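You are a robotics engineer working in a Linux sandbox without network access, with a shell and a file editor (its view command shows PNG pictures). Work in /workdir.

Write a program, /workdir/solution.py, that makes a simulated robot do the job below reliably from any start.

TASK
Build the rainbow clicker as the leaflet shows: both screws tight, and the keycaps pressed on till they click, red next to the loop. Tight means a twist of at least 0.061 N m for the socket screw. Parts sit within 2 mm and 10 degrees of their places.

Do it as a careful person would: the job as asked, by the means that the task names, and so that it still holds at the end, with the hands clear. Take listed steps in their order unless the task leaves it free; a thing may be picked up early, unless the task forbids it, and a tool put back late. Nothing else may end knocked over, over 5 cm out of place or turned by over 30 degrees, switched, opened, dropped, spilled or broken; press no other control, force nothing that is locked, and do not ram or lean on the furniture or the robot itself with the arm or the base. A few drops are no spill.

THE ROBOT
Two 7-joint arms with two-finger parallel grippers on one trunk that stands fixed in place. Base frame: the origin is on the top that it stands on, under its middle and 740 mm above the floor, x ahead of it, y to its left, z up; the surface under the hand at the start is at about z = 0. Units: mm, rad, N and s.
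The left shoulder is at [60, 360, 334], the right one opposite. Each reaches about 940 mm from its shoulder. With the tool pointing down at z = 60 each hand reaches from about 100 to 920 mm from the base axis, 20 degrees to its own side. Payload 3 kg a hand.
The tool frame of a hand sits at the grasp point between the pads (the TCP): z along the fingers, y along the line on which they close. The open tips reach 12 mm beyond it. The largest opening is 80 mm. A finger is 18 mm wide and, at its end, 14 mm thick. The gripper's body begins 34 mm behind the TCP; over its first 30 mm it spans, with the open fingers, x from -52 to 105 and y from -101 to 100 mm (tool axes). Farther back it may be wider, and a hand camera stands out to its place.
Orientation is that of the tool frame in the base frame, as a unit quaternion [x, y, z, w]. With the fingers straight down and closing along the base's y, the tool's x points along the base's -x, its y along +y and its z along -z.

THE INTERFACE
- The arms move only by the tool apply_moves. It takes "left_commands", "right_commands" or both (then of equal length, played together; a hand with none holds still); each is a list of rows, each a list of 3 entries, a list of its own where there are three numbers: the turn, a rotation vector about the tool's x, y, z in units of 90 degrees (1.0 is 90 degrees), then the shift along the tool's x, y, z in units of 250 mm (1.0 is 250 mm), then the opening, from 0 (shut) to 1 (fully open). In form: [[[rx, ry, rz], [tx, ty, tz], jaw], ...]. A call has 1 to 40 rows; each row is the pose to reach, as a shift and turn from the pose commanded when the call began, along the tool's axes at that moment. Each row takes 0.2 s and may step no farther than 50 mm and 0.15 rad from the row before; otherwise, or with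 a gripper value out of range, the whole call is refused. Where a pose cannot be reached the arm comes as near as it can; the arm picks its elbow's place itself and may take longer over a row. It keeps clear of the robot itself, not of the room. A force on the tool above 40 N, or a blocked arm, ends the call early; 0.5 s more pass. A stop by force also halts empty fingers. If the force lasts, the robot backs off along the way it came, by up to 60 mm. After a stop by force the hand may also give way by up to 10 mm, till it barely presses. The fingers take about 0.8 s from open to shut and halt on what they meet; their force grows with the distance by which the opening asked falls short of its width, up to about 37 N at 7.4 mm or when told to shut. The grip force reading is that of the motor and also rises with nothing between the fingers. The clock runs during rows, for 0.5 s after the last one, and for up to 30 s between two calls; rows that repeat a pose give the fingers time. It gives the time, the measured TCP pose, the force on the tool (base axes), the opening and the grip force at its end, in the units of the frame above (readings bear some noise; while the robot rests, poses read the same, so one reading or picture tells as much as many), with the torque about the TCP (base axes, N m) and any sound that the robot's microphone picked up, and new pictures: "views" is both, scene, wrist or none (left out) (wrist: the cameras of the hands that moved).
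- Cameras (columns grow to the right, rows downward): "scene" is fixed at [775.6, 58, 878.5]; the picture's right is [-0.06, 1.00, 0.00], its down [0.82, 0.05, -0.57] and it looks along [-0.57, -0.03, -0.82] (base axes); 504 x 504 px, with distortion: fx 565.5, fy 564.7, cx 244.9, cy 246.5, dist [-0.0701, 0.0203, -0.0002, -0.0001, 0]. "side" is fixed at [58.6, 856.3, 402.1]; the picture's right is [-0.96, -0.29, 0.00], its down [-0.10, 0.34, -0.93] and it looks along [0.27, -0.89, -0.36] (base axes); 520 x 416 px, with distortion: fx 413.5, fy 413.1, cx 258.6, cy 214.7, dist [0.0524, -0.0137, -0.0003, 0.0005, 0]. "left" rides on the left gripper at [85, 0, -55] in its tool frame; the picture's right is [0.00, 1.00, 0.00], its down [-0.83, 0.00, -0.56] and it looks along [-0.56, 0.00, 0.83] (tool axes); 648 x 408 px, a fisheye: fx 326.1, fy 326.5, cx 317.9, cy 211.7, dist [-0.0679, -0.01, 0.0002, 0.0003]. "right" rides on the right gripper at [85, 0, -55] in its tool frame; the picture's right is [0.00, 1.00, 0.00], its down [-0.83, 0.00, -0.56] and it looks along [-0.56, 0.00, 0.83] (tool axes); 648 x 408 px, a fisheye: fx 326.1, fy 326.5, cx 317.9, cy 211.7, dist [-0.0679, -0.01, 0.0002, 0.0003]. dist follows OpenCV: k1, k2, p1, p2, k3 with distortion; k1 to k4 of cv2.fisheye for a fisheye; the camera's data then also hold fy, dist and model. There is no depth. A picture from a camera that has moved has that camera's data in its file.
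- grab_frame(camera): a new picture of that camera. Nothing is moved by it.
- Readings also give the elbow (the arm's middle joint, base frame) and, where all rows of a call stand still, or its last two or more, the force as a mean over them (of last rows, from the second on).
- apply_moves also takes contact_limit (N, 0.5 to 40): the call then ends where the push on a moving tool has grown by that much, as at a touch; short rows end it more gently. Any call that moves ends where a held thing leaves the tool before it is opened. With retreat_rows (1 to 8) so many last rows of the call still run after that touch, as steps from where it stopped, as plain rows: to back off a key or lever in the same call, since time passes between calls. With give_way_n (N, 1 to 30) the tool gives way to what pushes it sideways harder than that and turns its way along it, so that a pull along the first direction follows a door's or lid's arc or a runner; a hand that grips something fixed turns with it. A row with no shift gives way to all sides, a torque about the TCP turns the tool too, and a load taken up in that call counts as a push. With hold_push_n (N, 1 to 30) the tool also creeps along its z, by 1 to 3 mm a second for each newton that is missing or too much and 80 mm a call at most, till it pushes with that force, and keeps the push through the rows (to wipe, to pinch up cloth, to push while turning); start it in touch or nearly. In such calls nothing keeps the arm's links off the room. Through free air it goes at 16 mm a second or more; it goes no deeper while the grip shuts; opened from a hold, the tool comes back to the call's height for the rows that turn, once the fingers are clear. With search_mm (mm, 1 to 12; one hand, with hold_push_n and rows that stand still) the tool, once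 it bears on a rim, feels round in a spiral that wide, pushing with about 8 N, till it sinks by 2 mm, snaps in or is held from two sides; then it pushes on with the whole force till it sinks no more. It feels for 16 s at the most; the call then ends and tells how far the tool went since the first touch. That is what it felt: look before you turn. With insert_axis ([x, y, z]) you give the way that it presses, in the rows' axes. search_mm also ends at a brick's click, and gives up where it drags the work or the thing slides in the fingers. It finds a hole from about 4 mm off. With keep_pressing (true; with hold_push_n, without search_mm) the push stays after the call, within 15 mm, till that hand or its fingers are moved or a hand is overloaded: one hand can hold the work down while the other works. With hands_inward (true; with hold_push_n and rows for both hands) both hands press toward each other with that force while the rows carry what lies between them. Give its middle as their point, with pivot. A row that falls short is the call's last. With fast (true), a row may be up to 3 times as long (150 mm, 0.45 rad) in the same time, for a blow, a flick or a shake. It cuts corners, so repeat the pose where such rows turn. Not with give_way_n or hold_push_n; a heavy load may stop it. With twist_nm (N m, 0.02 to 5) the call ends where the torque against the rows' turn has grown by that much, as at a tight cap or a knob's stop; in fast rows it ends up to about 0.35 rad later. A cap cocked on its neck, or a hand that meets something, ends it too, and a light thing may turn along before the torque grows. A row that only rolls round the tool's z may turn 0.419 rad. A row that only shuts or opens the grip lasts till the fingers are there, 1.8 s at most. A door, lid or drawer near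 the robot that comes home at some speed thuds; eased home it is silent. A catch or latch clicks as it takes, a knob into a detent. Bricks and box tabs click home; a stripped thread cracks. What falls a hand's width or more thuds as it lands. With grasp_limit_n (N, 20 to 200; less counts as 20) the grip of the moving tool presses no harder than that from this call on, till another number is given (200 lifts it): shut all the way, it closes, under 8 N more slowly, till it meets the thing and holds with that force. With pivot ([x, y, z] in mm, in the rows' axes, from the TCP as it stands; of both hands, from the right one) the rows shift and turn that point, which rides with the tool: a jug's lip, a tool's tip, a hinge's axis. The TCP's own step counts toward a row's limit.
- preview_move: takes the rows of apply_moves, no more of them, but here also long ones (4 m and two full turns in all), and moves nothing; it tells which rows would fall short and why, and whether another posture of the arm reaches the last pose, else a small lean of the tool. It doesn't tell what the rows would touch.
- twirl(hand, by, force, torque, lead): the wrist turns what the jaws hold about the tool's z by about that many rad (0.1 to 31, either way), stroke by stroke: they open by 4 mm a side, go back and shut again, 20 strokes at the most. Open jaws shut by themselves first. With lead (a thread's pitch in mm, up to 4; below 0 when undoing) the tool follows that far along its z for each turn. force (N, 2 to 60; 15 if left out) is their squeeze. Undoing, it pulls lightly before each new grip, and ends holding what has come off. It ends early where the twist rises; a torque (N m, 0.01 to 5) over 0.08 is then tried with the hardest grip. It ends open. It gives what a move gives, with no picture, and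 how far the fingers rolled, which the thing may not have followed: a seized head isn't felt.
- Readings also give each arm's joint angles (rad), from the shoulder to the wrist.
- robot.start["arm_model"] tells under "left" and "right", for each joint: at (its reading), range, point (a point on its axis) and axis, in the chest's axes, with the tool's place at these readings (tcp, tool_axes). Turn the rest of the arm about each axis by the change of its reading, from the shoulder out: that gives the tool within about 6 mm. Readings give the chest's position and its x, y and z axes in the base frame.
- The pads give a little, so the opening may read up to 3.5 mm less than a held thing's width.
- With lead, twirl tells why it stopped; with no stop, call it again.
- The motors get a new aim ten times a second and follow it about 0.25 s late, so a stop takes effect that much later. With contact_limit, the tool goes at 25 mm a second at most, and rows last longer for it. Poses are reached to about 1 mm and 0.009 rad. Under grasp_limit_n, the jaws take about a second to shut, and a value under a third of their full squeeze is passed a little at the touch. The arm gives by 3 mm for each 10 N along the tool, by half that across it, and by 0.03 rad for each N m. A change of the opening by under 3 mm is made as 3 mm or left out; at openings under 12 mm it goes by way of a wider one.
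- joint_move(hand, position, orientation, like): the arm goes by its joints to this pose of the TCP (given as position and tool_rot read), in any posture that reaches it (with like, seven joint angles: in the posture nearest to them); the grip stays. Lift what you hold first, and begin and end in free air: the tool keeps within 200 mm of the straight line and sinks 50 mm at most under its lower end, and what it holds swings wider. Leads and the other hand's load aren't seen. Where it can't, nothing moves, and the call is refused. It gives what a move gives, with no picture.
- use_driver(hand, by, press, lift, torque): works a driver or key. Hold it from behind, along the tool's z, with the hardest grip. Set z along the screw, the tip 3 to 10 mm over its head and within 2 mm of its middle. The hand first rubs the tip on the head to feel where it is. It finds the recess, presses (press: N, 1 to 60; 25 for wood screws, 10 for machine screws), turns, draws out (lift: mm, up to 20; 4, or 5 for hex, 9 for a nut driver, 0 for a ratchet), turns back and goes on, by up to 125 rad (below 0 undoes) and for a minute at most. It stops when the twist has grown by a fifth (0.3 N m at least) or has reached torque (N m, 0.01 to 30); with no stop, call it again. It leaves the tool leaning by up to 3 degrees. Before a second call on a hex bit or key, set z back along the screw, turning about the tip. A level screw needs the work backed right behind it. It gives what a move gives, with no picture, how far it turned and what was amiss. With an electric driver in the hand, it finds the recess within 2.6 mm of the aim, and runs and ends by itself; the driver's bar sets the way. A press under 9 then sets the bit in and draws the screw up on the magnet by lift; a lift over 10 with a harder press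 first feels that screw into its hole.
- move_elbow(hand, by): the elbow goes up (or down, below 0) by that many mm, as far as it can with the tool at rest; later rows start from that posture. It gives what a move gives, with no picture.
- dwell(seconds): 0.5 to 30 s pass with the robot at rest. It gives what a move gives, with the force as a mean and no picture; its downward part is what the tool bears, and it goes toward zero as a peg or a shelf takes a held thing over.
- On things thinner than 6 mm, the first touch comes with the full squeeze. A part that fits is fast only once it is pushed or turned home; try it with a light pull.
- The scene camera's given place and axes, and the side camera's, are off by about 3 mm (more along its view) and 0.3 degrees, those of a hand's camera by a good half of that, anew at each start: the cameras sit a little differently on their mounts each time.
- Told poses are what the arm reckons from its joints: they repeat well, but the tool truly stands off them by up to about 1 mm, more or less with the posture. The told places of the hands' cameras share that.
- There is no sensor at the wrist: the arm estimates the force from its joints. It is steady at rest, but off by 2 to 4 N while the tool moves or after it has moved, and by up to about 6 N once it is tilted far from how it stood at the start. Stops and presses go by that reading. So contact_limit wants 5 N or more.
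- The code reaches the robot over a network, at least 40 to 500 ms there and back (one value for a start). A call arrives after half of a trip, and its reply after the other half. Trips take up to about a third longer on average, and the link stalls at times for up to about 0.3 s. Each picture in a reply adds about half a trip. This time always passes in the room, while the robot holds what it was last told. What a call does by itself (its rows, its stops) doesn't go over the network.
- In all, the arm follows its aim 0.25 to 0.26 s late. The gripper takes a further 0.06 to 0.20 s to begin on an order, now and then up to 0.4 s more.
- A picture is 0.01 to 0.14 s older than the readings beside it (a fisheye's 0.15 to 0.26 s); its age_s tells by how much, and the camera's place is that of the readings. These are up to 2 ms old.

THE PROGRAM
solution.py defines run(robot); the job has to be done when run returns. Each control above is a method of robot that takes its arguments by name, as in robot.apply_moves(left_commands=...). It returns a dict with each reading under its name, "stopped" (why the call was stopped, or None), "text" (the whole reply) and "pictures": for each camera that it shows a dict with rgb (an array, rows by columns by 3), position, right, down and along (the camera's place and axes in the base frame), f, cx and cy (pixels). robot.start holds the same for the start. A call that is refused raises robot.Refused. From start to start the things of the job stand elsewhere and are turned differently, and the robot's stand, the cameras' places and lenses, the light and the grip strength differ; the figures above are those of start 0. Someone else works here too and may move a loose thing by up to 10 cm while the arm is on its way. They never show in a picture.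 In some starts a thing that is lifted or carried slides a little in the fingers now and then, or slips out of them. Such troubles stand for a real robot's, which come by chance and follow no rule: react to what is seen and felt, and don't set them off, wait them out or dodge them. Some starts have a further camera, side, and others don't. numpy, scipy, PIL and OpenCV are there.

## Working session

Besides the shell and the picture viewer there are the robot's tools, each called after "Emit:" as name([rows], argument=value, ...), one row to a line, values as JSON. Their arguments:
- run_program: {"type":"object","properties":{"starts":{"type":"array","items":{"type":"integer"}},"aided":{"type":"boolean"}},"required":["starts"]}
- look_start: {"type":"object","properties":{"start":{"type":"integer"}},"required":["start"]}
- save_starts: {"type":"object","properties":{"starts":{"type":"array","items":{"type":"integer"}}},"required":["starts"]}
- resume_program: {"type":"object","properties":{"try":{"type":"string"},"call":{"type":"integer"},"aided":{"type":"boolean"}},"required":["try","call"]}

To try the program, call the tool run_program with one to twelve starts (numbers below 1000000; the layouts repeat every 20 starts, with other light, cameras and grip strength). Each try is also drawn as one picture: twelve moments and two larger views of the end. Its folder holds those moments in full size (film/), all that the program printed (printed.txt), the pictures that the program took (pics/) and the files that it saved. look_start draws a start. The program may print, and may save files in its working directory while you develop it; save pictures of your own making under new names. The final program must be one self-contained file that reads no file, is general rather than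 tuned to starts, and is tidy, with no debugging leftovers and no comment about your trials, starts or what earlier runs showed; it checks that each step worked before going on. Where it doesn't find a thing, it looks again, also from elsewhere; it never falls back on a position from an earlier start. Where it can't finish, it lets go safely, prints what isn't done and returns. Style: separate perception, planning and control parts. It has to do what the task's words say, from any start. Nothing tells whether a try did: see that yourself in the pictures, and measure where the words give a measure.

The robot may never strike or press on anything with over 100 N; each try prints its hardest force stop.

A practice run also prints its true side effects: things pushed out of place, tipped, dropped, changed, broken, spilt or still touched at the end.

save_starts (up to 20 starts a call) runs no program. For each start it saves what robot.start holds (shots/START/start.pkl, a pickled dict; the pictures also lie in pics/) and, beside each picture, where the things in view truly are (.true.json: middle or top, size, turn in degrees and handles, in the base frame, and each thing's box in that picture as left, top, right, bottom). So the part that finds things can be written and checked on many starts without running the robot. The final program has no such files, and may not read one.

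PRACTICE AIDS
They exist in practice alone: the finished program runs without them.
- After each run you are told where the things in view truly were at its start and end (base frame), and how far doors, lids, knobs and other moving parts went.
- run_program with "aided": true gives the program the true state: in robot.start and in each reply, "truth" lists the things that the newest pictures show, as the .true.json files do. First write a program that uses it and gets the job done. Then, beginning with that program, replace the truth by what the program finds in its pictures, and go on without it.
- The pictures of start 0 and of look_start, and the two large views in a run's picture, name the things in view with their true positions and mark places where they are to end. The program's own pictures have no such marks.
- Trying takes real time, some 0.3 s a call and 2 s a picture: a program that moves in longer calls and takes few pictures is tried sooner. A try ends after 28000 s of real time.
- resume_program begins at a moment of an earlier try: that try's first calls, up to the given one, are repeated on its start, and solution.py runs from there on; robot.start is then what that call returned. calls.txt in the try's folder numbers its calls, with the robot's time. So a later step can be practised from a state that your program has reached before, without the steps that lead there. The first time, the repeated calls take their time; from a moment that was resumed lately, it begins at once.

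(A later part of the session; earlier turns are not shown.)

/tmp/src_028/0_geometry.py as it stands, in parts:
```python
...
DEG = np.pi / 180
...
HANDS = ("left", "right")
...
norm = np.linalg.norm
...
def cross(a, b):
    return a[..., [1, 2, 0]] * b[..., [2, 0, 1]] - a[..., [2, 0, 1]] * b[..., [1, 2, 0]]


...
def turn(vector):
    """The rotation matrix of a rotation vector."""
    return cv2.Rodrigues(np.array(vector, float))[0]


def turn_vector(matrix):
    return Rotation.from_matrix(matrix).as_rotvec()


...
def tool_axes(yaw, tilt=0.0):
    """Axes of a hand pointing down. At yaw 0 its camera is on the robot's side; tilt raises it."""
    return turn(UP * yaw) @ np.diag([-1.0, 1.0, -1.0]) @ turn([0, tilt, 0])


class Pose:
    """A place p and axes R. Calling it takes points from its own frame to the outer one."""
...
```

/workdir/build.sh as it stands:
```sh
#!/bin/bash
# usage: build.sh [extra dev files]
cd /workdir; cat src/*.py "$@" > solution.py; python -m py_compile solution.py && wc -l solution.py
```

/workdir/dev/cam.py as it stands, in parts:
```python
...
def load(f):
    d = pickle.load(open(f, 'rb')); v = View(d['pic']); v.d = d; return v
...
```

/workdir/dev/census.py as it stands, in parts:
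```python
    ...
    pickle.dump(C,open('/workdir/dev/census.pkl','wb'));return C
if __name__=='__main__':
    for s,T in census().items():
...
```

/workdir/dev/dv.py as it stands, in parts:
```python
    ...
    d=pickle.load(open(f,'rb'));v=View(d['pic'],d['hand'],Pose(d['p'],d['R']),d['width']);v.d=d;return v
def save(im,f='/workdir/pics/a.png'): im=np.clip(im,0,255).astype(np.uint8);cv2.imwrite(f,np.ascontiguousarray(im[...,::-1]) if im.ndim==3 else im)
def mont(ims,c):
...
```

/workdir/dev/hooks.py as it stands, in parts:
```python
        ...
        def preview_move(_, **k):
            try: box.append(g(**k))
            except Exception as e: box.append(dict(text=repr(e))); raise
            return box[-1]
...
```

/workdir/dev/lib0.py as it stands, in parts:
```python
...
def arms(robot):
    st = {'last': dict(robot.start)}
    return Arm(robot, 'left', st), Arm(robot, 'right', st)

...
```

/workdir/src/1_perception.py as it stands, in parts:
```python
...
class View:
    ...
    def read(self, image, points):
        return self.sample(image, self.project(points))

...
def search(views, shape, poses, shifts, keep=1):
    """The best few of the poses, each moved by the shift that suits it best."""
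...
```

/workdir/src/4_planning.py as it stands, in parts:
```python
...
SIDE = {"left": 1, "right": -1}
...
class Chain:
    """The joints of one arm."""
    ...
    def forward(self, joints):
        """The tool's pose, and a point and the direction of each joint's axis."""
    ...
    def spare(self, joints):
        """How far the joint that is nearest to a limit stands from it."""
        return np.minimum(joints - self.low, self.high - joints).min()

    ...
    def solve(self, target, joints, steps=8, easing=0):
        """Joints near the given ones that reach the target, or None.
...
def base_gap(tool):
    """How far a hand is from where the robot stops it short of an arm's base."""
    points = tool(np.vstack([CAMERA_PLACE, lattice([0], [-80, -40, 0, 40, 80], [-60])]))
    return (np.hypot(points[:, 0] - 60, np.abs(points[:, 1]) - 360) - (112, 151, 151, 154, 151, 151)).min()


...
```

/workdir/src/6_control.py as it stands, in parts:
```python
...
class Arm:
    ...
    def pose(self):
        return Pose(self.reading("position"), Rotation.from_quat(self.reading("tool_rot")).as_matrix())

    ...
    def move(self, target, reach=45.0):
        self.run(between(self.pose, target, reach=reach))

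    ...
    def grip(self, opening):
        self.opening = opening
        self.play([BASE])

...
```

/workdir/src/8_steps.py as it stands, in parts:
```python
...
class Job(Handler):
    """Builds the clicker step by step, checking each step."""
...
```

Emit:
run_program(starts=[9,29,49,69], aided=true)

```text
start 9: the program ran to its end; ended at 767 s after 1074 calls; force stops 0; side effects: none; picture: runs/034_start9/film.png
truly, at the start (base frame, mm): key switch middle [210.0, 134.0, 13.0], turned 1.0 degrees; key switch middle [148.0, 272.0, 5.0], turned -83.0 degrees; key switch middle [252.0, 196.0, 13.0], turned -45.0 degrees; key switch middle [454.0, 217.0, 5.0], turned 3.0 degrees; key switch middle [417.0, 48.0, 13.0], turned 102.0 degrees; key switch middle [219.0, 187.0, 13.0], turned 101.0 degrees; top plate middle [343.0, 21.0, 16.0], turned -91.0 degrees; keycap middle [316.0, -179.0, 10.0], turned -81.0 degrees; keycap middle [237.0, -266.0, 2.0], turned -54.0 degrees; keycap middle [316.0, -134.0, 10.0], turned -88.0 degrees; keycap middle [229.0, -137.0, 10.0], turned 156.0 degrees; keycap middle [306.0, -242.0, 10.0], turned -141.0 degrees; keycap middle [172.0, -152.0, 2.0], turned -25.0 degrees; socket screw middle [360.0, 211.0, 7.0], turned 105.0 degrees; socket screw middle [420.0, 171.0, 7.0], turned 136.0 degrees; hex screwdriver middle [385.0, -214.0, 56.0], turned -91.0 degrees
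truly, at the end (base frame, mm): key switch middle [209.0, 135.0, 13.0], turned 1.0 degrees; key switch middle [148.0, 272.0, 5.0], turned -83.0 degrees; key switch middle [252.0, 197.0, 13.0], turned -45.0 degrees; key switch middle [454.0, 217.0, 5.0], turned 3.0 degrees; key switch middle [416.0, 49.0, 13.0], turned 102.0 degrees; key switch middle [218.0, 188.0, 13.0], turned 101.0 degrees; top plate middle [343.0, 22.0, 16.0], turned -91.0 degrees; keycap middle [315.0, -177.0, 10.0], turned -81.0 degrees; keycap middle [237.0, -266.0, 2.0], turned -54.0 degrees; keycap middle [315.0, -132.0, 10.0], turned -88.0 degrees; keycap middle [228.0, -136.0, 10.0], turned 156.0 degrees; keycap middle [305.0, -241.0, 10.0], turned -141.0 degrees; keycap middle [172.0, -152.0, 2.0], turned -25.0 degrees; socket screw middle [359.0, 212.0, 7.0], turned 105.0 degrees; socket screw middle [420.0, 173.0, 7.0], turned 136.0 degrees; yellow t-shirt middle [448.0, 457.0, 29.0], its own corners (two of the hem, then the upper outer ends) [[453.0, 391.0, -3.0], [449.0, 440.0, -3.0], [548.0, 489.0, -3.0], [374.0, 404.0, -3.0]], the middle of its top edge [462.0, 535.0, -2.0], 19% lying open
850 35

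start 29: the program ran to its end; ended at 812 s after 1185 calls; force stops 1, the hardest at 40 N; side effects: none; picture: runs/034_start29/film.png
truly, at the start (base frame, mm): key switch middle [210.0, 134.0, 13.0], turned 1.0 degrees; key switch middle [148.0, 272.0, 5.0], turned -83.0 degrees; key switch middle [252.0, 196.0, 13.0], turned -45.0 degrees; key switch middle [454.0, 217.0, 5.0], turned 3.0 degrees; key switch middle [417.0, 48.0, 13.0], turned 102.0 degrees; key switch middle [219.0, 187.0, 13.0], turned 101.0 degrees; top plate middle [343.0, 21.0, 15.0], turned -91.0 degrees; keycap middle [316.0, -179.0, 10.0], turned -81.0 degrees; keycap middle [237.0, -266.0, 2.0], turned -54.0 degrees; keycap middle [316.0, -134.0, 10.0], turned -88.0 degrees; keycap middle [229.0, -137.0, 10.0], turned 156.0 degrees; keycap middle [306.0, -242.0, 10.0], turned -141.0 degrees; keycap middle [172.0, -152.0, 2.0], turned -25.0 degrees; socket screw middle [360.0, 211.0, 7.0], turned 105.0 degrees; socket screw middle [420.0, 171.0, 7.0], turned 136.0 degrees; clicker leaflet middle [597.0, 7.0, 128.0], turned -87.0 degrees
truly, at the end (base frame, mm): key switch middle [210.0, 134.0, 13.0], turned 1.0 degrees; key switch middle [148.0, 272.0, 5.0], turned -83.0 degrees; key switch middle [252.0, 196.0, 13.0], turned -45.0 degrees; key switch middle [454.0, 217.0, 5.0], turned 3.0 degrees; key switch middle [417.0, 48.0, 13.0], turned 102.0 degrees; key switch middle [219.0, 187.0, 13.0], turned 101.0 degrees; top plate middle [343.0, 21.0, 15.0], turned -91.0 degrees; keycap middle [316.0, -179.0, 10.0], turned -81.0 degrees; keycap middle [237.0, -266.0, 2.0], turned -54.0 degrees; keycap middle [316.0, -134.0, 10.0], turned -88.0 degrees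; keycap middle [229.0, -137.0, 10.0], turned 156.0 degrees; keycap middle [306.0, -242.0, 10.0], turned -141.0 degrees; keycap middle [172.0, -152.0, 2.0], turned -25.0 degrees; socket screw middle [360.0, 211.0, 7.0], turned 105.0 degrees; socket screw middle [420.0, 171.0, 7.0], turned 136.0 degrees; yellow t-shirt middle [448.0, 457.0, 29.0], its own corners (two of the hem, then the upper outer ends) [[453.0, 391.0, -3.0], [449.0, 440.0, -3.0], [548.0, 489.0, -4.0], [374.0, 404.0, -4.0]], the middle of its top edge [462.0, 535.0, -3.0], 19% lying open
950 38

start 49: the program ran to its end; ended at 832 s after 1091 calls; force stops 0; side effects: none; picture: runs/034_start49/film.png
truly, at the start (base frame, mm): key switch middle [210.0, 134.0, 15.0], turned 1.0 degrees; key switch middle [148.0, 272.0, 7.0], turned -83.0 degrees; key switch middle [252.0, 196.0, 15.0], turned -45.0 degrees; key switch middle [454.0, 217.0, 7.0], turned 3.0 degrees; key switch middle [417.0, 48.0, 15.0], turned 102.0 degrees; key switch middle [219.0, 187.0, 15.0], turned 101.0 degrees; top plate middle [343.0, 21.0, 17.0], turned -91.0 degrees; keycap middle [316.0, -179.0, 12.0], turned -81.0 degrees; keycap middle [237.0, -266.0, 4.0], turned -54.0 degrees; keycap middle [316.0, -134.0, 12.0], turned -88.0 degrees; keycap middle [229.0, -137.0, 12.0], turned 156.0 degrees; keycap middle [306.0, -242.0, 12.0], turned -141.0 degrees; keycap middle [172.0, -152.0, 4.0], turned -25.0 degrees; socket screw middle [360.0, 211.0, 9.0], turned 105.0 degrees; socket screw middle [420.0, 171.0, 9.0], turned 136.0 degrees; hex screwdriver middle [385.0, -214.0, 58.0], turned -91.0 degrees
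truly, at the end (base frame, mm): key switch middle [210.0, 134.0, 15.0], turned 1.0 degrees; key switch middle [148.0, 272.0, 7.0], turned -83.0 degrees; key switch middle [252.0, 196.0, 15.0], turned -45.0 degrees; key switch middle [454.0, 217.0, 7.0], turned 3.0 degrees; key switch middle [417.0, 48.0, 15.0], turned 102.0 degrees; key switch middle [219.0, 187.0, 15.0], turned 101.0 degrees; top plate middle [343.0, 21.0, 17.0], turned -91.0 degrees; keycap middle [316.0, -179.0, 12.0], turned -81.0 degrees; keycap middle [237.0, -266.0, 4.0], turned -54.0 degrees; keycap middle [316.0, -134.0, 12.0], turned -88.0 degrees; keycap middle [229.0, -137.0, 12.0], turned 156.0 degrees; keycap middle [306.0, -242.0, 12.0], turned -141.0 degrees; keycap middle [172.0, -152.0, 4.0], turned -25.0 degrees; socket screw middle [360.0, 211.0, 9.0], turned 105.0 degrees; socket screw middle [420.0, 171.0, 9.0], turned 136.0 degrees; yellow t-shirt middle [448.0, 457.0, 31.0], its own corners (two of the hem, then the upper outer ends) [[453.0, 391.0, -1.0], [449.0, 440.0, -1.0], [548.0, 489.0, -2.0], [374.0, 404.0, -1.0]], the middle of its top edge [462.0, 535.0, -1.0], 19% lying open
875 35

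start 69: the program ran to its end; ended at 808 s after 1012 calls; force stops 0; side effects: none; picture: runs/034_start69/film.png
truly, at the start (base frame, mm): key switch middle [210.0, 134.0, 8.0], turned 1.0 degrees; key switch middle [148.0, 272.0, 0.0], turned -83.0 degrees; key switch middle [253.0, 196.0, 8.0], turned -45.0 degrees; key switch middle [454.0, 217.0, 0.0], turned 3.0 degrees; key switch middle [417.0, 48.0, 8.0], turned 102.0 degrees; key switch middle [219.0, 187.0, 8.0], turned 101.0 degrees; top plate middle [343.0, 21.0, 11.0], turned -91.0 degrees; keycap middle [316.0, -179.0, 5.0], turned -81.0 degrees; keycap middle [237.0, -267.0, -3.0], turned -54.0 degrees; keycap middle [316.0, -134.0, 5.0], turned -88.0 degrees; keycap middle [229.0, -137.0, 5.0], turned 156.0 degrees; keycap middle [306.0, -242.0, 5.0], turned -141.0 degrees; keycap middle [172.0, -152.0, -3.0], turned -25.0 degrees; socket screw middle [360.0, 211.0, 2.0], turned 105.0 degrees; socket screw middle [420.0, 171.0, 2.0], turned 136.0 degrees; hex screwdriver middle [385.0, -214.0, 51.0], turned -91.0 degrees
truly, at the end (base frame, mm): key switch middle [147.0, 112.0, 0.0], turned -93.0 degrees; key switch middle [148.0, 272.0, 0.0], turned -83.0 degrees; key switch middle [245.0, 204.0, 8.0], turned -50.0 degrees; key switch middle [454.0, 217.0, 0.0], turned 3.0 degrees; key switch middle [417.0, 48.0, 8.0], turned 102.0 degrees; key switch middle [219.0, 187.0, 8.0], turned 101.0 degrees; top plate middle [343.0, 21.0, 11.0], turned -91.0 degrees; keycap middle [316.0, -179.0, 5.0], turned -81.0 degrees; keycap middle [237.0, -267.0, -3.0], turned -54.0 degrees; keycap middle [316.0, -134.0, 5.0], turned -88.0 degrees; keycap middle [229.0, -137.0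, 5.0], turned 156.0 degrees; keycap middle [306.0, -242.0, 5.0], turned -141.0 degrees; keycap middle [172.0, -152.0, -3.0], turned -25.0 degrees; socket screw middle [360.0, 211.0, 2.0], turned 105.0 degrees; socket screw middle [420.0, 171.0, 2.0], turned 136.0 degrees; yellow t-shirt middle [448.0, 457.0, 24.0], its own corners (two of the hem, then the upper outer ends) [[453.0, 391.0, -8.0], [449.0, 440.0, -8.0], [548.0, 489.0, -8.0], [374.0, 404.0, -8.0]], the middle of its top edge [462.0, 535.0, -8.0], 19% lying open
800 33
```

```bash
cd /workdir && cat > /tmp/s1.py <<'EOF'
exec(open('/workdir/dev/off.py').read())
import re,glob,collections
D=[];M=[]
for f in sorted(glob.glob('runs/034_*/self.pkl')):
    d,m,am,cp,ca=pickle.load(open(f,'rb'));chest=Pose(cp,turn(turn_vector(np.transpose(ca))));C={h:Chain(am[h],chest) for h in HANDS}
    D+=[(C[x[0]],)+x for x in d];M+=m
print(len(D),sum(m[1] for m in M),len(M),np.percentile([np.abs(m[0]-m[2]).max() for m in M],[50,80,90,100]))
k=0
for x in D:
    if 'fall short' in x[-1] and k<2: print(x[-1][:700]);k+=1
print(collections.Counter((re.search(r'row \d+: ([^;]*)',x[-1]) or [0,'ok'])[1][:60] for x in D).most_common(12))
EOF
python /tmp/s1.py
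```

```text
3475 139 141 [0.03 0.05 0.07 0.86]
right hand would fall short: row 12, 13, 14, 15, 16, 17, 18, 19, 20, 21, 22, 23, 24 (row 12: joint 2, 4 at its end (1 is at the shoulder); short by 4.0 mm and 0.052 rad; no clear posture reaches the last pose from here; it does with the tool turned by [0.14, -0.227, 0.017] rad about the base axes)
right hand would fall short: row 22, 23, 24 (row 22: joint 2, 4 at its end (1 is at the shoulder); short by 5.0 mm and 0.0 rad; no clear posture reaches the last pose from here; it does with the tool turned by [-0.227, -0.105, 0.087] rad about the base axes)
[('ok', 2558), ("the arm would meet the robot's body", 479), ('joint 4 at its end (1 is at the shoulder)', 153), ('joint 5, 6 at its end (1 is at the shoulder)', 92), ('joint 2, 4 at its end (1 is at the shoulder)', 62), ('joint 4, 5 at its end (1 is at the shoulder)', 18), ('joint 5, 7 at its end (1 is at the shoulder)', 18), ('joint 1, 5 at its end (1 is at the shoulder)', 16), ('joint 6, 7 at its end (1 is at the shoulder)', 16), ('joint 1, 4 at its end (1 is at the shoulder)', 15), ('joint 4, 7 at its end (1 is at the shoulder)', 13), ('joint 5 at its end (1 is at the shoulder)', 7)]
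```

```bash
cd /workdir && cat > /tmp/s2.py <<'EOF'
exec(open('/tmp/s1.py').read().split('print(len(D)')[0])
rows=[]
for n,(ch,h,q,p,R,d,w,txt) in enumerate(D):
    m=re.search(r'\(row (\d+): ([^;]*); short by ([\d.]+) mm and ([\d.]+)',txt);first=int(m[1]) if m else 99;body=bool(m and 'body' in m[2])
    T0=ch.forward(q)[0]
    for k in range(0,min(first,24)+1):
        s=k/24;q2=ch.solve(T0@Pose(d@R*s,turn(w*s)),q)
        if q2 is None or ch.spare(q2)<0.01 or np.abs(q2-q).max()>.5: break
        q=q2
        if k==first and not body: break
        if k==first or k>=first-3 or k==24 or (k==0 and n%25==0):
            t,P_,A=ch.forward(q);rows.append(dict(n=n,h=h,q=q,bad=k==first,last=k==first-1 and body,p=t.p,R=t.R,P=P_,A=A,short=float(m[3]) if k==first else 0,step=norm(d)/24))
pickle.dump(rows,open('/tmp/selfrows.pkl','wb'))
B=[r for r in rows if r['bad']];G=[r for r in rows if not r['bad']]
print(len(B),len(G))
bg=lambda r:base_gap(Pose(r['p'],r['R']))
print(np.percentile([bg(r) for r in B],[0,5,25,50,75,90,100]).round(),np.percentile([bg(r) for r in G],[0,1,5,10,25]).round())
print(np.percentile([r['short']/r['step'] for r in B],[5,25,50,75,95]))
EOF
python /tmp/s2.py
```

```text
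237 3241
[-56. -36. -25.   1.  37.  76. 157.] [-52. -32. -21. -11.  19.]
[0.59 0.86 1.08 1.41 1.85]
```

```bash
cd /workdir && cat > /tmp/s3.py <<'EOF'
import pickle,numpy as np
from numpy.linalg import norm
from scipy.optimize import least_squares
np.set_printoptions(precision=1,suppress=True,linewidth=200)
rows=pickle.load(open('/tmp/selfrows.pkl','rb'))
rows=[r for r in rows if min(np.hypot(x[0]+10,x[1]) for x in (r['p'],r['P'][4],r['P'][6]))>230]
bad=np.array([r['bad'] for r in rows]);last=np.array([r['last'] for r in rows]);P=np.array([r['P'] for r in rows]);A=np.array([r['A'] for r in rows]);p=np.array([r['p'] for r in rows]);R=np.array([r['R'] for r in rows]);Q=np.array([r['q'] for r in rows])
print(len(rows),bad.sum())
fr=lambda o,a,b:(o,np.stack([np.cross(a,b),a,b],2))
F=dict(B=(P[:,0],np.tile(np.eye(3),(len(P),1,1))),L1=fr(P[:,1],A[:,1],-A[:,0]),L2=fr(P[:,1],A[:,1],-A[:,2]),L5=fr(P[:,4],A[:,5],-A[:,4]),L6=fr(P[:,5],A[:,5],-A[:,6]),T=(p,R))
W=lambda f,v:F[f][0]+F[f][1]@np.asarray(v,float)
fixed=[('B',[0,0,-334,0,0,-200,68]),('L1',[0,0,-200,0,0,-100,60]),('L1',[0,-65,0,0,65,0,62]),('L2',[0,0,100,0,0,250,60]),('L1',[0,0,-170,0,-65,-20,60]),('B',[0,0,-290,-90,0,-290,65])]
mov=[('L5',[0,70,0,50]),('L5',[0,75,-80,35]),('L6',[0,0,0,50]),('L6',[-88,0,-35,48]),('L6',[-88,0,30,48]),('T',[0,0,-120,48]),('T',[0,75,-60,35]),('T',[0,-75,-60,35]),('T',[0,0,-60,35]),('T',[85,0,-60,30]),('T',[0,48,0,15]),('T',[0,-48,0,15])]
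def pairs(x,fixed,mov):
    f=x[:7*len(fixed)].reshape(-1,7);m=x[7*len(fixed):].reshape(-1,4)
    c=np.stack([W(n,v[:3]) for (n,_),v in zip(mov,m)],1);out=[]
    for (n,_),v in zip(fixed,f):
        a,b=W(n,v[:3])[:,None],W(n,v[3:6])[:,None];t=np.clip(((c-a)*(b-a)).sum(2)/((b-a)**2).sum(2),0,1)
        out.append(norm(c-a-t[...,None]*(b-a),axis=2)-v[6]-m[:,3])
    return np.stack(out,2)
def report(x,fixed,mov):
    d=pairs(x,fixed,mov);g=d.min((1,2))
    print('bad',np.percentile(g[bad],[0,10,50,80,90,95,100]),'ok',np.percentile(g[~bad],[0,.3,1,3,10]),'last',np.percentile(g[last],[0,10,50,90]))
    k=d[bad].reshape(bad.sum(),-1).argmin(1);print(np.bincount(k,minlength=d[0].size).reshape(d[0].shape).T);return g
x0=np.concatenate([v for _,v in fixed+mov]).astype(float)
if __name__=='__main__':
    report(x0,fixed,mov)
    def res(x):
        g=pairs(x,fixed,mov).min((1,2));return np.r_[np.where(bad,np.maximum(g+3,0),np.maximum(-g-1,0)),0.12*(x-x0)]
    x=least_squares(res,x0,loss='soft_l1',f_scale=4,max_nfev=40).x;g=report(x,fixed,mov)
    print(x[:7*len(fixed)].reshape(-1,7).round());print(x[7*len(fixed):].reshape(-1,4).round())
    for i in np.nonzero(bad&(g>8))[0]: print(rows[i]['h'],g[i].round(),Q[i],p[i].round(),rows[i]['short'])
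EOF
python /tmp/s3.py
```

```text
3328 231
bad [-39.9  12.3  25.1  36.5  52.5  61.4 101.6] ok [-35.3 -16.5  -4.6  10.9  23.2] last [-35.3  14.2  29.   59.7]
[[ 0  0  0  0  0  1 43 36  0 16  3 27]
 [ 0  0  0  0  0  0  0  0  0  3  0  0]
 [ 9  0  2 30  1  1  0  0  0  0  0  0]
 [ 0  0  0  0  0  0 15 23  0  1  1  2]
 [ 0  0  0 10  1  0  4  0  0  2  0  0]
 [ 0  0  0  0  0  0  0  0  0  0  0  0]]
bad [-24.8  -8.1  -2.8   1.2   4.6   7.3  31.5] ok [-54.3 -16.4  -5.2  -2.4   2.3] last [-20.5  -3.8   1.2  10.9]
[[ 0  0  0  0  0  3 49 33  0 16  5 30]
 [ 0  0  0  0  0  0  0  0  0  0  0  0]
 [ 4  0  3 34  0  6  0  0  0  0  0  0]
 [ 1  0  0  0  0  7 14 18  0  1  1  6]
 [ 0  0  0  0  0  0  0  0  0  0  0  0]
 [ 0  0  0  0  0  0  0  0  0  0  0  0]]
[[  10.  -12. -333.   20.    1. -212.   86.]
 [  -0.    0. -200.   -5.   -0. -100.   54.]
 [  17. -122.   -4.   24.  111.  -15.   45.]
 [  46.  -65.  132.   -8.   80.  264.   75.]
 [  -6.    0. -170.   -5.  -65.  -20.   47.]
 [  -0.   -0. -290.  -90.   -0. -290.   65.]]
[[  17.  134.   13.   27.]
 [   8.   63.  -84.   21.]
 [  37.  -26.  -25.   47.]
 [ -65.    8.  -27.   50.]
 [ -81.   -0.   29.   39.]
 [  -6.  -11. -143.   63.]
 [  -4.   56.  -56.   45.]
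 [  -1.  -60.  -75.   43.]
 [   0.   -0.  -60.   35.]
 [  75.    2.  -88.   39.]
 [  16.   49.  -15.   15.]
 [  13.  -51.   -8.   14.]]
right 9.0 [-0.4 -0.  -0.5  3.  -2.1 -0.3 -2.7] [ 259. -404.  111.] 4.0
right 32.0 [ 1.9  0.3 -1.8  2.8 -2.8  0.   0.3] [ 345. -367.  103.] 6.0
right 24.0 [ 2.1  1.1 -1.5  2.7 -2.  -0.3  0.8] [ 385. -235.  108.] 4.0
right 20.0 [ 0.  -0.2 -1.5  2.9 -2.8  0.  -1.7] [ 174. -606.  102.] 5.0
left 14.0 [-1.4  0.5  1.6  3.  -2.4  0.2 -1.5] [275. 162. 113.] 4.0
right 12.0 [-0.2 -0.4  1.2  3.   2.5 -0.1  1.6] [ 298. -267.  153.] 5.0
right 28.0 [-2.7  0.5  1.7  2.9  2.7  0.2 -0.5] [ 316. -556.  131.] 5.0
right 17.0 [ 1.1 -0.1 -0.9  2.9  2.6 -0.2  0.5] [ 273. -357.   99.] 5.0
```

```bash
cd /workdir && cat > /tmp/s4.py <<'EOF'
exec(open('/tmp/s3.py').read().split("if __name__")[0])
def build(y):
    cx,cr,sl,sr,ur,sz,w6,r6,z7,r7,py,pz,pr,kx,kz,kr,w5,r5,ux,fr_=y
    fixed=[('B',[cx,0,-334,cx,0,-150,cr]),('L1',[0,-sl,sz,0,sl,sz,sr]),('L2',[0,0,60,ux,0,280,ur]),('B',[0,0,-290,-90,0,-290,65])]
    mov=[('L5',[0,w5,0,r5]),('L6',[w6,0,-30,r6]),('T',[0,0,z7,r7]),('T',[0,py,pz,pr]),('T',[0,-py,pz,pr]),('T',[0,0,pz,pr]),('T',[kx,0,kz,kr]),('T',[0,48,-5,fr_]),('T',[0,-48,-5,fr_])]
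    return np.concatenate([v for _,v in fixed+mov]).astype(float),fixed,mov
y0=np.array([0,80,70,62,65,0,-80,50,-130,55,65,-62,42,80,-70,38,70,50,0,15.])
def res(y):
    g=pairs(*build(y)).min((1,2));return np.r_[np.where(bad,np.maximum(g+3,0),0.8*np.maximum(-g-1,0)),0.15*(y-y0),5*y[0]]
y=least_squares(res,y0,loss='soft_l1',f_scale=4,max_nfev=40).x;print(dict(zip('cx,cr,sl,sr,ur,sz,w6,r6,z7,r7,py,pz,pr,kx,kz,kr,w5,r5,ux,fr'.split(','),y.round().tolist())));g=report(*build(y))
d=pairs(*build(y))
for f in range(3):
  for m in range(9):
    s=(d.reshape(len(d),-1).argmin(1)==m*4+f)
    if (s&bad).sum()>2: print(f,m,(s&bad).sum(),np.percentile(g[s&bad],[0,20,50,80,100]),np.sort(g[s&~bad])[:12:2])
EOF
python /tmp/s4.py
```

```text
3328 231
{'cx': 10.0, 'cr': 91.0, 'sl': 83.0, 'sr': 67.0, 'ur': 32.0, 'sz': 5.0, 'w6': -31.0, 'r6': 53.0, 'z7': -240.0, 'r7': 46.0, 'py': 61.0, 'pz': -74.0, 'pr': 42.0, 'kx': 73.0, 'kz': -127.0, 'kr': 38.0, 'w5': 90.0, 'r5': 45.0, 'ux': 5.0, 'fr': 20.0}
bad [-37.8  -9.   -3.    0.8   2.6   6.1  70. ] ok [-45.8 -15.2  -7.8  -3.1   1.8] last [-32.7  -4.7   0.9   8.3]
[[ 0  0  1 46 37  1 15 11 33]
 [ 3  3 80  0  0  0  1  0  0]
 [ 0  0  0  0  0  0  0  0  0]
 [ 0  0  0  0  0  0  0  0  0]]
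0 3 46 [-37.8  -9.4  -2.6   1.1   4.9] [-32.7 -22.4 -13.   -9.8  -8.7  -8. ]
0 4 37 [-21.4  -6.5  -2.5   2.4  12.5] [-18.2 -14.4 -12.9 -10.   -5.4  -4.3]
0 6 15 [-14.7  -5.7  -2.7  -0.8  29. ] [-7.8 -5.2 -3.  -2.3 -1.2 -0.8]
0 7 11 [-6.4 -5.1 -4.1  0.4  2.7] [-36.4  -0.8  -0.2   0.7   2.1   2.8]
0 8 33 [-25.7  -5.8  -3.6  -1.9   8.9] [-22.3 -14.8  -4.3  -3.4  -2.9  -2.3]
1 0 3 [ 9.7 10.7 12.  46.8 70. ] [-6.2 -2.9  0.9  1.2  2.3  4.5]
1 1 3 [-6.1 -4.3 -1.7  8.3 15. ] [-5.2 -3.  -0.5  4.1  7.  12.7]
1 2 80 [-17.9  -6.3  -3.4  -0.2  12.7] [-13.4  -8.6  -7.8  -6.9  -6.   -5.3]
```

```bash
cd /workdir && cat > /tmp/s5.py <<'EOF'
exec(open('/tmp/s3.py').read().split("if __name__")[0])
def build(y):
    cx,cr,cz,c2,sl,sr,sz,w6,r6,z7,py,pz,pr,kx,kz,kr,w5,r5,fr_,fy,fz,mz,mr=y
    fixed=[('B',[cx,0,-334,cx,0,cz,cr]),('B',[0,0,-334,0,0,-50,c2]),('L1',[0,-sl,sz,0,sl,sz,sr]),('B',[0,0,-290,-90,0,-290,65])]
    mov=[('L5',[0,w5,0,r5]),('L6',[w6,0,0,r6]),('T',[0,0,z7,46]),('T',[0,py,pz,pr]),('T',[0,-py,pz,pr]),('T',[0,0,mz,mr]),('T',[kx,0,kz,kr]),('T',[0,fy,fz,fr_]),('T',[0,-fy,fz,fr_]),('L5',[0,-w5,0,r5])]
    return np.concatenate([v for _,v in fixed+mov]).astype(float),fixed,mov
y0=np.array([0,90,-270,75,80,65,0,0,55,-240,65,-62,42,85,-65,38,70,50,20,48,-5,-110,60.])
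wt=np.ones(len(y0))*.15;wt[[13,14]]=1
def res(y):
    g=pairs(*build(y)).min((1,2));return np.r_[np.where(bad,np.maximum(g+3,0),0.8*np.maximum(-g-1,0)),wt*(y-y0)]
y=least_squares(res,y0,loss='soft_l1',f_scale=4,max_nfev=60).x;print(dict(zip('cx,cr,cz,c2,sl,sr,sz,w6,r6,z7,py,pz,pr,kx,kz,kr,w5,r5,fr,fy,fz,mz,mr'.split(','),y.round().tolist())));g=report(*build(y))
d=pairs(*build(y))
for f in range(3):
  for m in range(10):
    s=(d.reshape(len(d),-1).argmin(1)==m*4+f)
    if (s&bad).sum()>2: print(f,m,(s&bad).sum(),np.percentile(g[s&bad],[0,20,50,80,100]),np.sort(g[s&~bad])[:12:2])
import cv2
im=np.full((500,1500,3),255,np.uint8)
for k,ms in enumerate(([3,4],[6],[7,8])):
  x_,fx,mv=build(y)
  for i in np.nonzero((g<12)|bad)[0]:
    m,f=divmod(d[i].argmin(),4)
    if m in ms and f!=2:
        c=W(*[mv[m][0],mv[m][1][:3]])[i]-P[i,0]*[1,1,0];cv2.circle(im,(int(k*500+np.hypot(c[0],c[1])*4-250),int(400-c[2]*1.5)),3,(0,0,255) if bad[i] else (0,160,0),-1)
  for r in (100,125,150): cv2.line(im,(k*500+r*4-250,0),(k*500+r*4-250,500),(200,200,200))
for z in (0,100,200): cv2.line(im,(0,int(400-z*1.5)),(1500,int(400-z*1.5)),(200,200,200))
cv2.imwrite('pics/a.png',im)
EOF
python /tmp/s5.py
```

```text
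3328 231
{'cx': 14.0, 'cr': 88.0, 'cz': -213.0, 'c2': 63.0, 'sl': 83.0, 'sr': 67.0, 'sz': 4.0, 'w6': 0.0, 'r6': 55.0, 'z7': -239.0, 'py': 59.0, 'pz': -67.0, 'pr': 47.0, 'kx': 84.0, 'kz': -75.0, 'kr': 32.0, 'w5': 57.0, 'r5': 50.0, 'fr': 5.0, 'fy': 47.0, 'fz': 14.0, 'mz': -130.0, 'mr': 66.0}
bad [-22.5  -8.8  -3.6   0.1   2.3   6.8  88. ] ok [-35.4 -10.6  -5.5  -2.8   2.1] last [-18.2  -4.8   0.6   9.2]
[[ 0  0  0 47 35  2 16  6 29  2]
 [ 0  0  0  0  0  0  1  0  1  0]
 [ 3  0 83  0  0  2  0  0  0  4]
 [ 0  0  0  0  0  0  0  0  0  0]]
0 3 47 [-22.5  -6.4  -3.7  -0.8   9.9] [-18.2 -13.3  -9.3  -8.5  -5.6  -5. ]
0 4 35 [-10.6  -7.4  -3.9   2.5  11.9] [-7.1 -5.9 -5.5 -4.9 -4.4 -3.8]
0 6 16 [-15.   -7.8  -5.2   1.    3.4] [-8.1 -3.8 -3.3 -2.5 -2.1 -1.6]
0 7 6 [-9.1 -8.8 -7.7 -5.6  0.9] [-35.4  -3.3  -1.7  -0.3   2.    2.5]
0 8 29 [-9.  -5.  -3.3 -1.5  0.7] [-6.2 -3.3 -1.8 -1.5 -1.1 -1. ]
2 0 3 [27.2 28.1 29.6 64.6 88. ] [ 5.3  8.5 16.  19.8 23.4 27.5]
2 2 83 [-17.7  -6.   -3.4  -0.1  12.6] [-13.3  -8.5  -7.7  -7.3  -6.1  -5.4]
2 9 4 [-8.2 -4.5  2.7  8.4  9.9] [-12.2 -10.7  -4.3   0.    2.1   4.8]
```

View /workdir/pics/a.png

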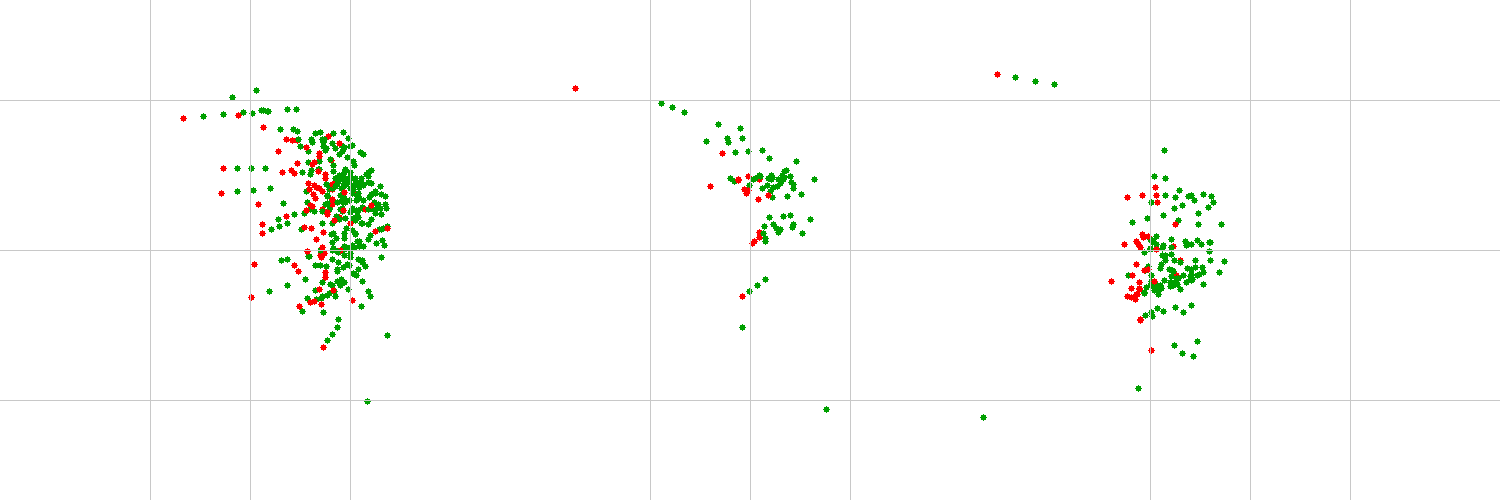

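```bash
cd /workdir && cat > /tmp/x.py <<'EOF'
import re, pickle
def run(robot):
    np.set_printoptions(precision=2, suppress=True, linewidth=200)
    j = Job(robot); arm = j.arms['left']; out = []
    arm.move(Pose([400, 360, 200], tool_axes(0, 0.6)))
    def edge(phi, yaw, tilt, z, r0=200):
        poses = [Pose([60 + r * np.cos(phi), 360 + r * np.sin(phi), z], tool_axes(phi + yaw, tilt)) for r in np.r_[330, r0 - 3.5 * np.arange(39)]]
        t = robot.preview_move(**arm.rows([arm.pose.inverse @ p for p in poses]))['text']
        m = re.search(r'\(row (\d+): ([^;]*); short by ([\d.]+)', t)
        if not m: return 'ok'
        r = r0 - 3.5 * (int(m[1]) - 2) + float(m[3]); out.append((phi, yaw, tilt, z, r, m[2], int(m[1]), arm.width))
        return f"{r:.0f}" + ('' if 'body' in m[2] else 'j') + ('!' if int(m[1]) < 3 else '')
    for real, asked in ((80, 80), (80, 20), (20, 20), (20, 80)):
        arm.grip(real); arm.opening = asked
        print(real, asked, [edge(0, yaw, 0.9, 15) for yaw in (0, 0.4, -0.4)])
    arm.grip(24)
    for z in (10, 30, 60, 100):
        print(z, [edge(phi * DEG, 0, 0.9, z) for phi in (-90, -60, -45, -30, -15, 0, 15, 30, 45, 60, 90)])
    for tilt in (0.3, 0.5, 0.65, 0.8, 1.0):
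        print(tilt, [[edge(phi * DEG, yaw, tilt, 15, 230) for yaw in (0, 0.5, -0.5)] for phi in (-50, 0, 30)])
    pickle.dump(out, open('edge.pkl', 'wb'))
EOF
./build.sh /tmp/x.py; head -6 runs/034_start9/calls.txt; sed -n 76,79p src/0_geometry.py
```

```text
2430 solution.py
1 3.0 s apply_moves
2 4.8 s joint_move
3 8.8 s apply_moves
4 11.4 s joint_move
5 14.1 s joint_move
6 16.8 s joint_move
def tool_axes(yaw, tilt=0.0):
    """Axes of a hand pointing down. At yaw 0 its camera is on the robot's side; tilt raises it."""
    return turn(UP * yaw) @ np.diag([-1.0, 1.0, -1.0]) @ turn([0, tilt, 0])
```

Emit:
resume_program(try="034_start9", call=4)

```text
start 9: the program ran to its end; ended at 53 s after 107 calls; force stops 0; side effects: none; picture: runs/035_start9/film.png
truly, at the start (base frame, mm): key switch middle [210.0, 134.0, 13.0], turned 1.0 degrees; key switch middle [148.0, 272.0, 5.0], turned -83.0 degrees; key switch middle [252.0, 196.0, 13.0], turned -45.0 degrees; key switch middle [454.0, 217.0, 5.0], turned 3.0 degrees; key switch middle [417.0, 48.0, 13.0], turned 102.0 degrees; key switch middle [219.0, 187.0, 13.0], turned 101.0 degrees; top plate middle [343.0, 21.0, 16.0], turned -91.0 degrees; keycap middle [316.0, -179.0, 10.0], turned -81.0 degrees; keycap middle [237.0, -266.0, 2.0], turned -54.0 degrees; keycap middle [316.0, -134.0, 10.0], turned -88.0 degrees; keycap middle [229.0, -137.0, 10.0], turned 156.0 degrees; keycap middle [306.0, -242.0, 10.0], turned -141.0 degrees; keycap middle [172.0, -152.0, 2.0], turned -25.0 degrees; socket screw middle [360.0, 211.0, 7.0], turned 105.0 degrees; socket screw middle [420.0, 171.0, 7.0], turned 136.0 degrees; hex screwdriver middle [385.0, -214.0, 56.0], turned -91.0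 degrees
truly, at the end (base frame, mm): key switch middle [210.0, 134.0, 13.0], turned 1.0 degrees; key switch middle [148.0, 272.0, 5.0], turned -83.0 degrees; key switch middle [252.0, 196.0, 13.0], turned -45.0 degrees; key switch middle [454.0, 217.0, 5.0], turned 3.0 degrees; key switch middle [417.0, 48.0, 13.0], turned 102.0 degrees; key switch middle [219.0, 187.0, 13.0], turned 101.0 degrees; top plate middle [343.0, 21.0, 16.0], turned -91.0 degrees; keycap middle [316.0, -179.0, 10.0], turned -81.0 degrees; keycap middle [237.0, -266.0, 2.0], turned -54.0 degrees; keycap middle [316.0, -134.0, 10.0], turned -88.0 degrees; keycap middle [229.0, -137.0, 10.0], turned 156.0 degrees; keycap middle [306.0, -242.0, 10.0], turned -141.0 degrees; keycap middle [172.0, -152.0, 2.0], turned -25.0 degrees; socket screw middle [360.0, 211.0, 7.0], turned 105.0 degrees; socket screw middle [420.0, 171.0, 7.0], turned 136.0 degrees; yellow t-shirt middle [448.0, 457.0, 29.0], its own corners (two of the hem, then the upper outer ends) [[453.0, 391.0, -3.0], [449.0, 440.0, -3.0], [548.0, 489.0, -3.0], [374.0, 404.0, -3.0]], the middle of its top edge [462.0, 535.0, -2.0], 19% lying open
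80 80 ['122', '126', '126']
80 20 ['122', '126', '126']
20 20 ['122', '126', '126']
20 80 ['122', '126', '126']
10 ['292!', '126', '126', '124', '124', '122', '121', '119', '118', '115', '112']
30 ['290!', '126', '126', '124', '124', '122', '121', '119', '118', '115', '112']
60 ['280!', '118', '118', '118', '118', '116', '115', '113', '112', '110', '106']
100 ['262!', '118', '118', '118', '118', '116', '115', '113', '112', '110', '106j']
0.3 [['188', '179', '179'], ['186', '178', '174'], ['182', '174', '170']]
0.5 [['168', '163', '168'], ['164', '162', '159'], ['162', '159', '159']]
0.65 [['150', '150', '150'], ['148', '148', '146'], ['145', '145', '143']]
0.8 [['136', '137', '137'], ['132', '135', '134'], ['130', '132', '131']]
1.0 [['115', '118', '118'], ['112', '116', '117'], ['108', '112', '114']]
```

```bash
cd /workdir && cat > /tmp/s6.py <<'EOF'
exec(open('/workdir/dev/off.py').read())
from scipy.optimize import least_squares
rows=pickle.load(open('/tmp/selfrows.pkl','rb'))
rows=[r for r in rows if min(np.hypot(x[0]+10,x[1]) for x in (r['p'],r['P'][4],r['P'][6]))>230]
def fold(r):
    c=np.array([r['p']-240*r['R'][:,2],r['P'][4]+57*r['A'][5],r['P'][4]-57*r['A'][5]])-r['P'][1];a=r['A'][1]
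    return (norm(c-np.outer(np.clip(c@a,-83,83),a),axis=1)-(113,117,117)).min()
rows=[r for r in rows if not(r['bad'] and fold(r)<14)]
for phi,yaw,tilt,z,r,why,k,w in pickle.load(open('runs/035_start9/edge.pkl','rb')):
    if k>3 and 'body' in why:
        for rr,b in((r,False),(r-3.5,True)): rows.append(dict(p=np.array([60+rr*np.cos(phi),360+rr*np.sin(phi),z]),R=tool_axes(phi+yaw,tilt),bad=b,h='left'))
p=np.array([r['p']-[60,360*SIDE[r['h']],0] for r in rows]);R=np.array([r['R'] for r in rows]);bad=np.array([r['bad'] for r in rows])
def gaps(y):
    cx,cy,top,kr,py,pz,pr,fy,fz,fr,kx,kz,c2=y
    c=p[:,None]+np.einsum('nij,mj->nmi',R,np.array([[kx,0,kz],[0,py,pz],[0,0,pz],[0,-py,pz],[0,fy,fz],[0,-fy,fz]]))
    d=np.minimum(norm(np.dstack([c[...,0]-cx,c[...,1]-cy,np.maximum(c[...,2]-top,0)]),axis=2),norm(c[...,:2],axis=2)+c2)
    return d-[kr,pr,pr,pr,fr,fr]
y0=np.array([5,-5,130,112,60,-65,135,47,10,95,85,-55,10.])
def res(y):
    g=gaps(y).min(1);return np.r_[np.where(bad,np.maximum(g+1.5,0),0.8*np.maximum(-g-.5,0)),.15*(y-y0)]
y=least_squares(res,y0,loss='soft_l1',f_scale=3).x;print(y.round());d=gaps(y);g=d.min(1)
for m in range(6):
    s=d.argmin(1)==m
    if (s&bad).any(): print(m,(s&bad).sum(),np.percentile(g[s&bad],[0,20,50,80,95,100]).round(1),np.sort(g[s&~bad])[:12:2].round(1))
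EOF
python /tmp/s6.py
```

```text
[ 12.  -2. 129. 124.  58. -76. 136.  41. -23. 124.  77. -76.  27.]
0 87 [-15.9  -5.5  -4.1  -0.1   1.6   3.6] [-8.  -3.5 -3.1 -3.  -2.9 -2.5]
1 40 [-22.2  -5.7  -2.4   2.    5.8 120.7] [-17.8 -13.3 -10.5  -8.2  -6.7  -5.6]
2 1 [7.3 7.3 7.3 7.3 7.3 7.3] [11.9 16.6 21.7 58.8 59.5 82.7]
3 37 [-10.   -6.   -3.9   4.2  31.6 121.7] [-6.5 -5.2 -4.1 -3.8 -3.3 -2.9]
4 25 [-15.8  -6.7  -4.4  -0.8   3.    4.5] [-34.6 -11.8  -1.9  -1.3  -1.1  -1.1]
5 44 [-19.7  -6.   -2.   -0.7   1.5   2.6] [-16.4  -5.8  -2.8  -2.8  -2.7  -2.1]
```

```bash
cd /workdir && cat dev/t_plan.py
```

```text
import os
exec(open('/workdir/dev/off.py').read())
def best(H,opts):
    b=(np.inf,None)
    for o in sorted(opts,key=lambda o:o.cost):
        if o.cost>b[0]: break
        c=H.least_cost([o])
        if c<b[0]: b=(c,o)
    return b
for s in map(int,sys.argv[1:]):
    w,H=synth(s);out=[]
    for x in SCREW_HOLES:
        t=time.time();f=H.fees(DRIVER,partial(H.strokes,[x,0,DRIVEN_TIP]));t=time.time()-t;c,o=best(H,H.final_grasps(w.parts[1],f))
        if not o: out.append('NONE');continue
        c2,o2=best(H,H.strokes([x,0,DRIVEN_TIP],o.hand,Part(DRIVER,None,held=o.poses[1].inverse@w.holder)))
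        out.append(f'{o.hand[0]} t{180-o.poses[1].tilt/DEG:.0f} c{c:.0f} n{len(o2.poses)-2} c{c2:.0f} {t:.0f}s |')
    if os.environ.get('DRV'): print(s,*out,flush=True);continue
    for p in sorted(w.parts[2:],key=lambda p:([SWITCH,SCREW].index(p.kind) if p.kind in(SWITCH,SCREW) else 2,-np.hypot(p.place[0]-60,abs(p.place[1])-360))):
        if not p.ready or H.least_cost(H.final_grasps(p,{(h,p.kind.holds[0]):0 for h in HANDS}))>80:
            t=time.time();c,o=best(H,list(itertools.islice(H.interim_grasps(p),20)));t=time.time()-t
            if c>200 or t>8: out.append(f"\n    {p.kind.name[-6:]}{p.place[:2].round()}t{p.pose.tilt/DEG:.0f} c{c:.0f} "+(f"{o.hand[0]} t{180-o.poses[1].tilt/DEG:.0f} {o.poses[1].inverse(p.place).round()}" if o else '')+f" {t:.0f}s")
        w.parts.remove(p)
    print(s,*out,flush=True)
```

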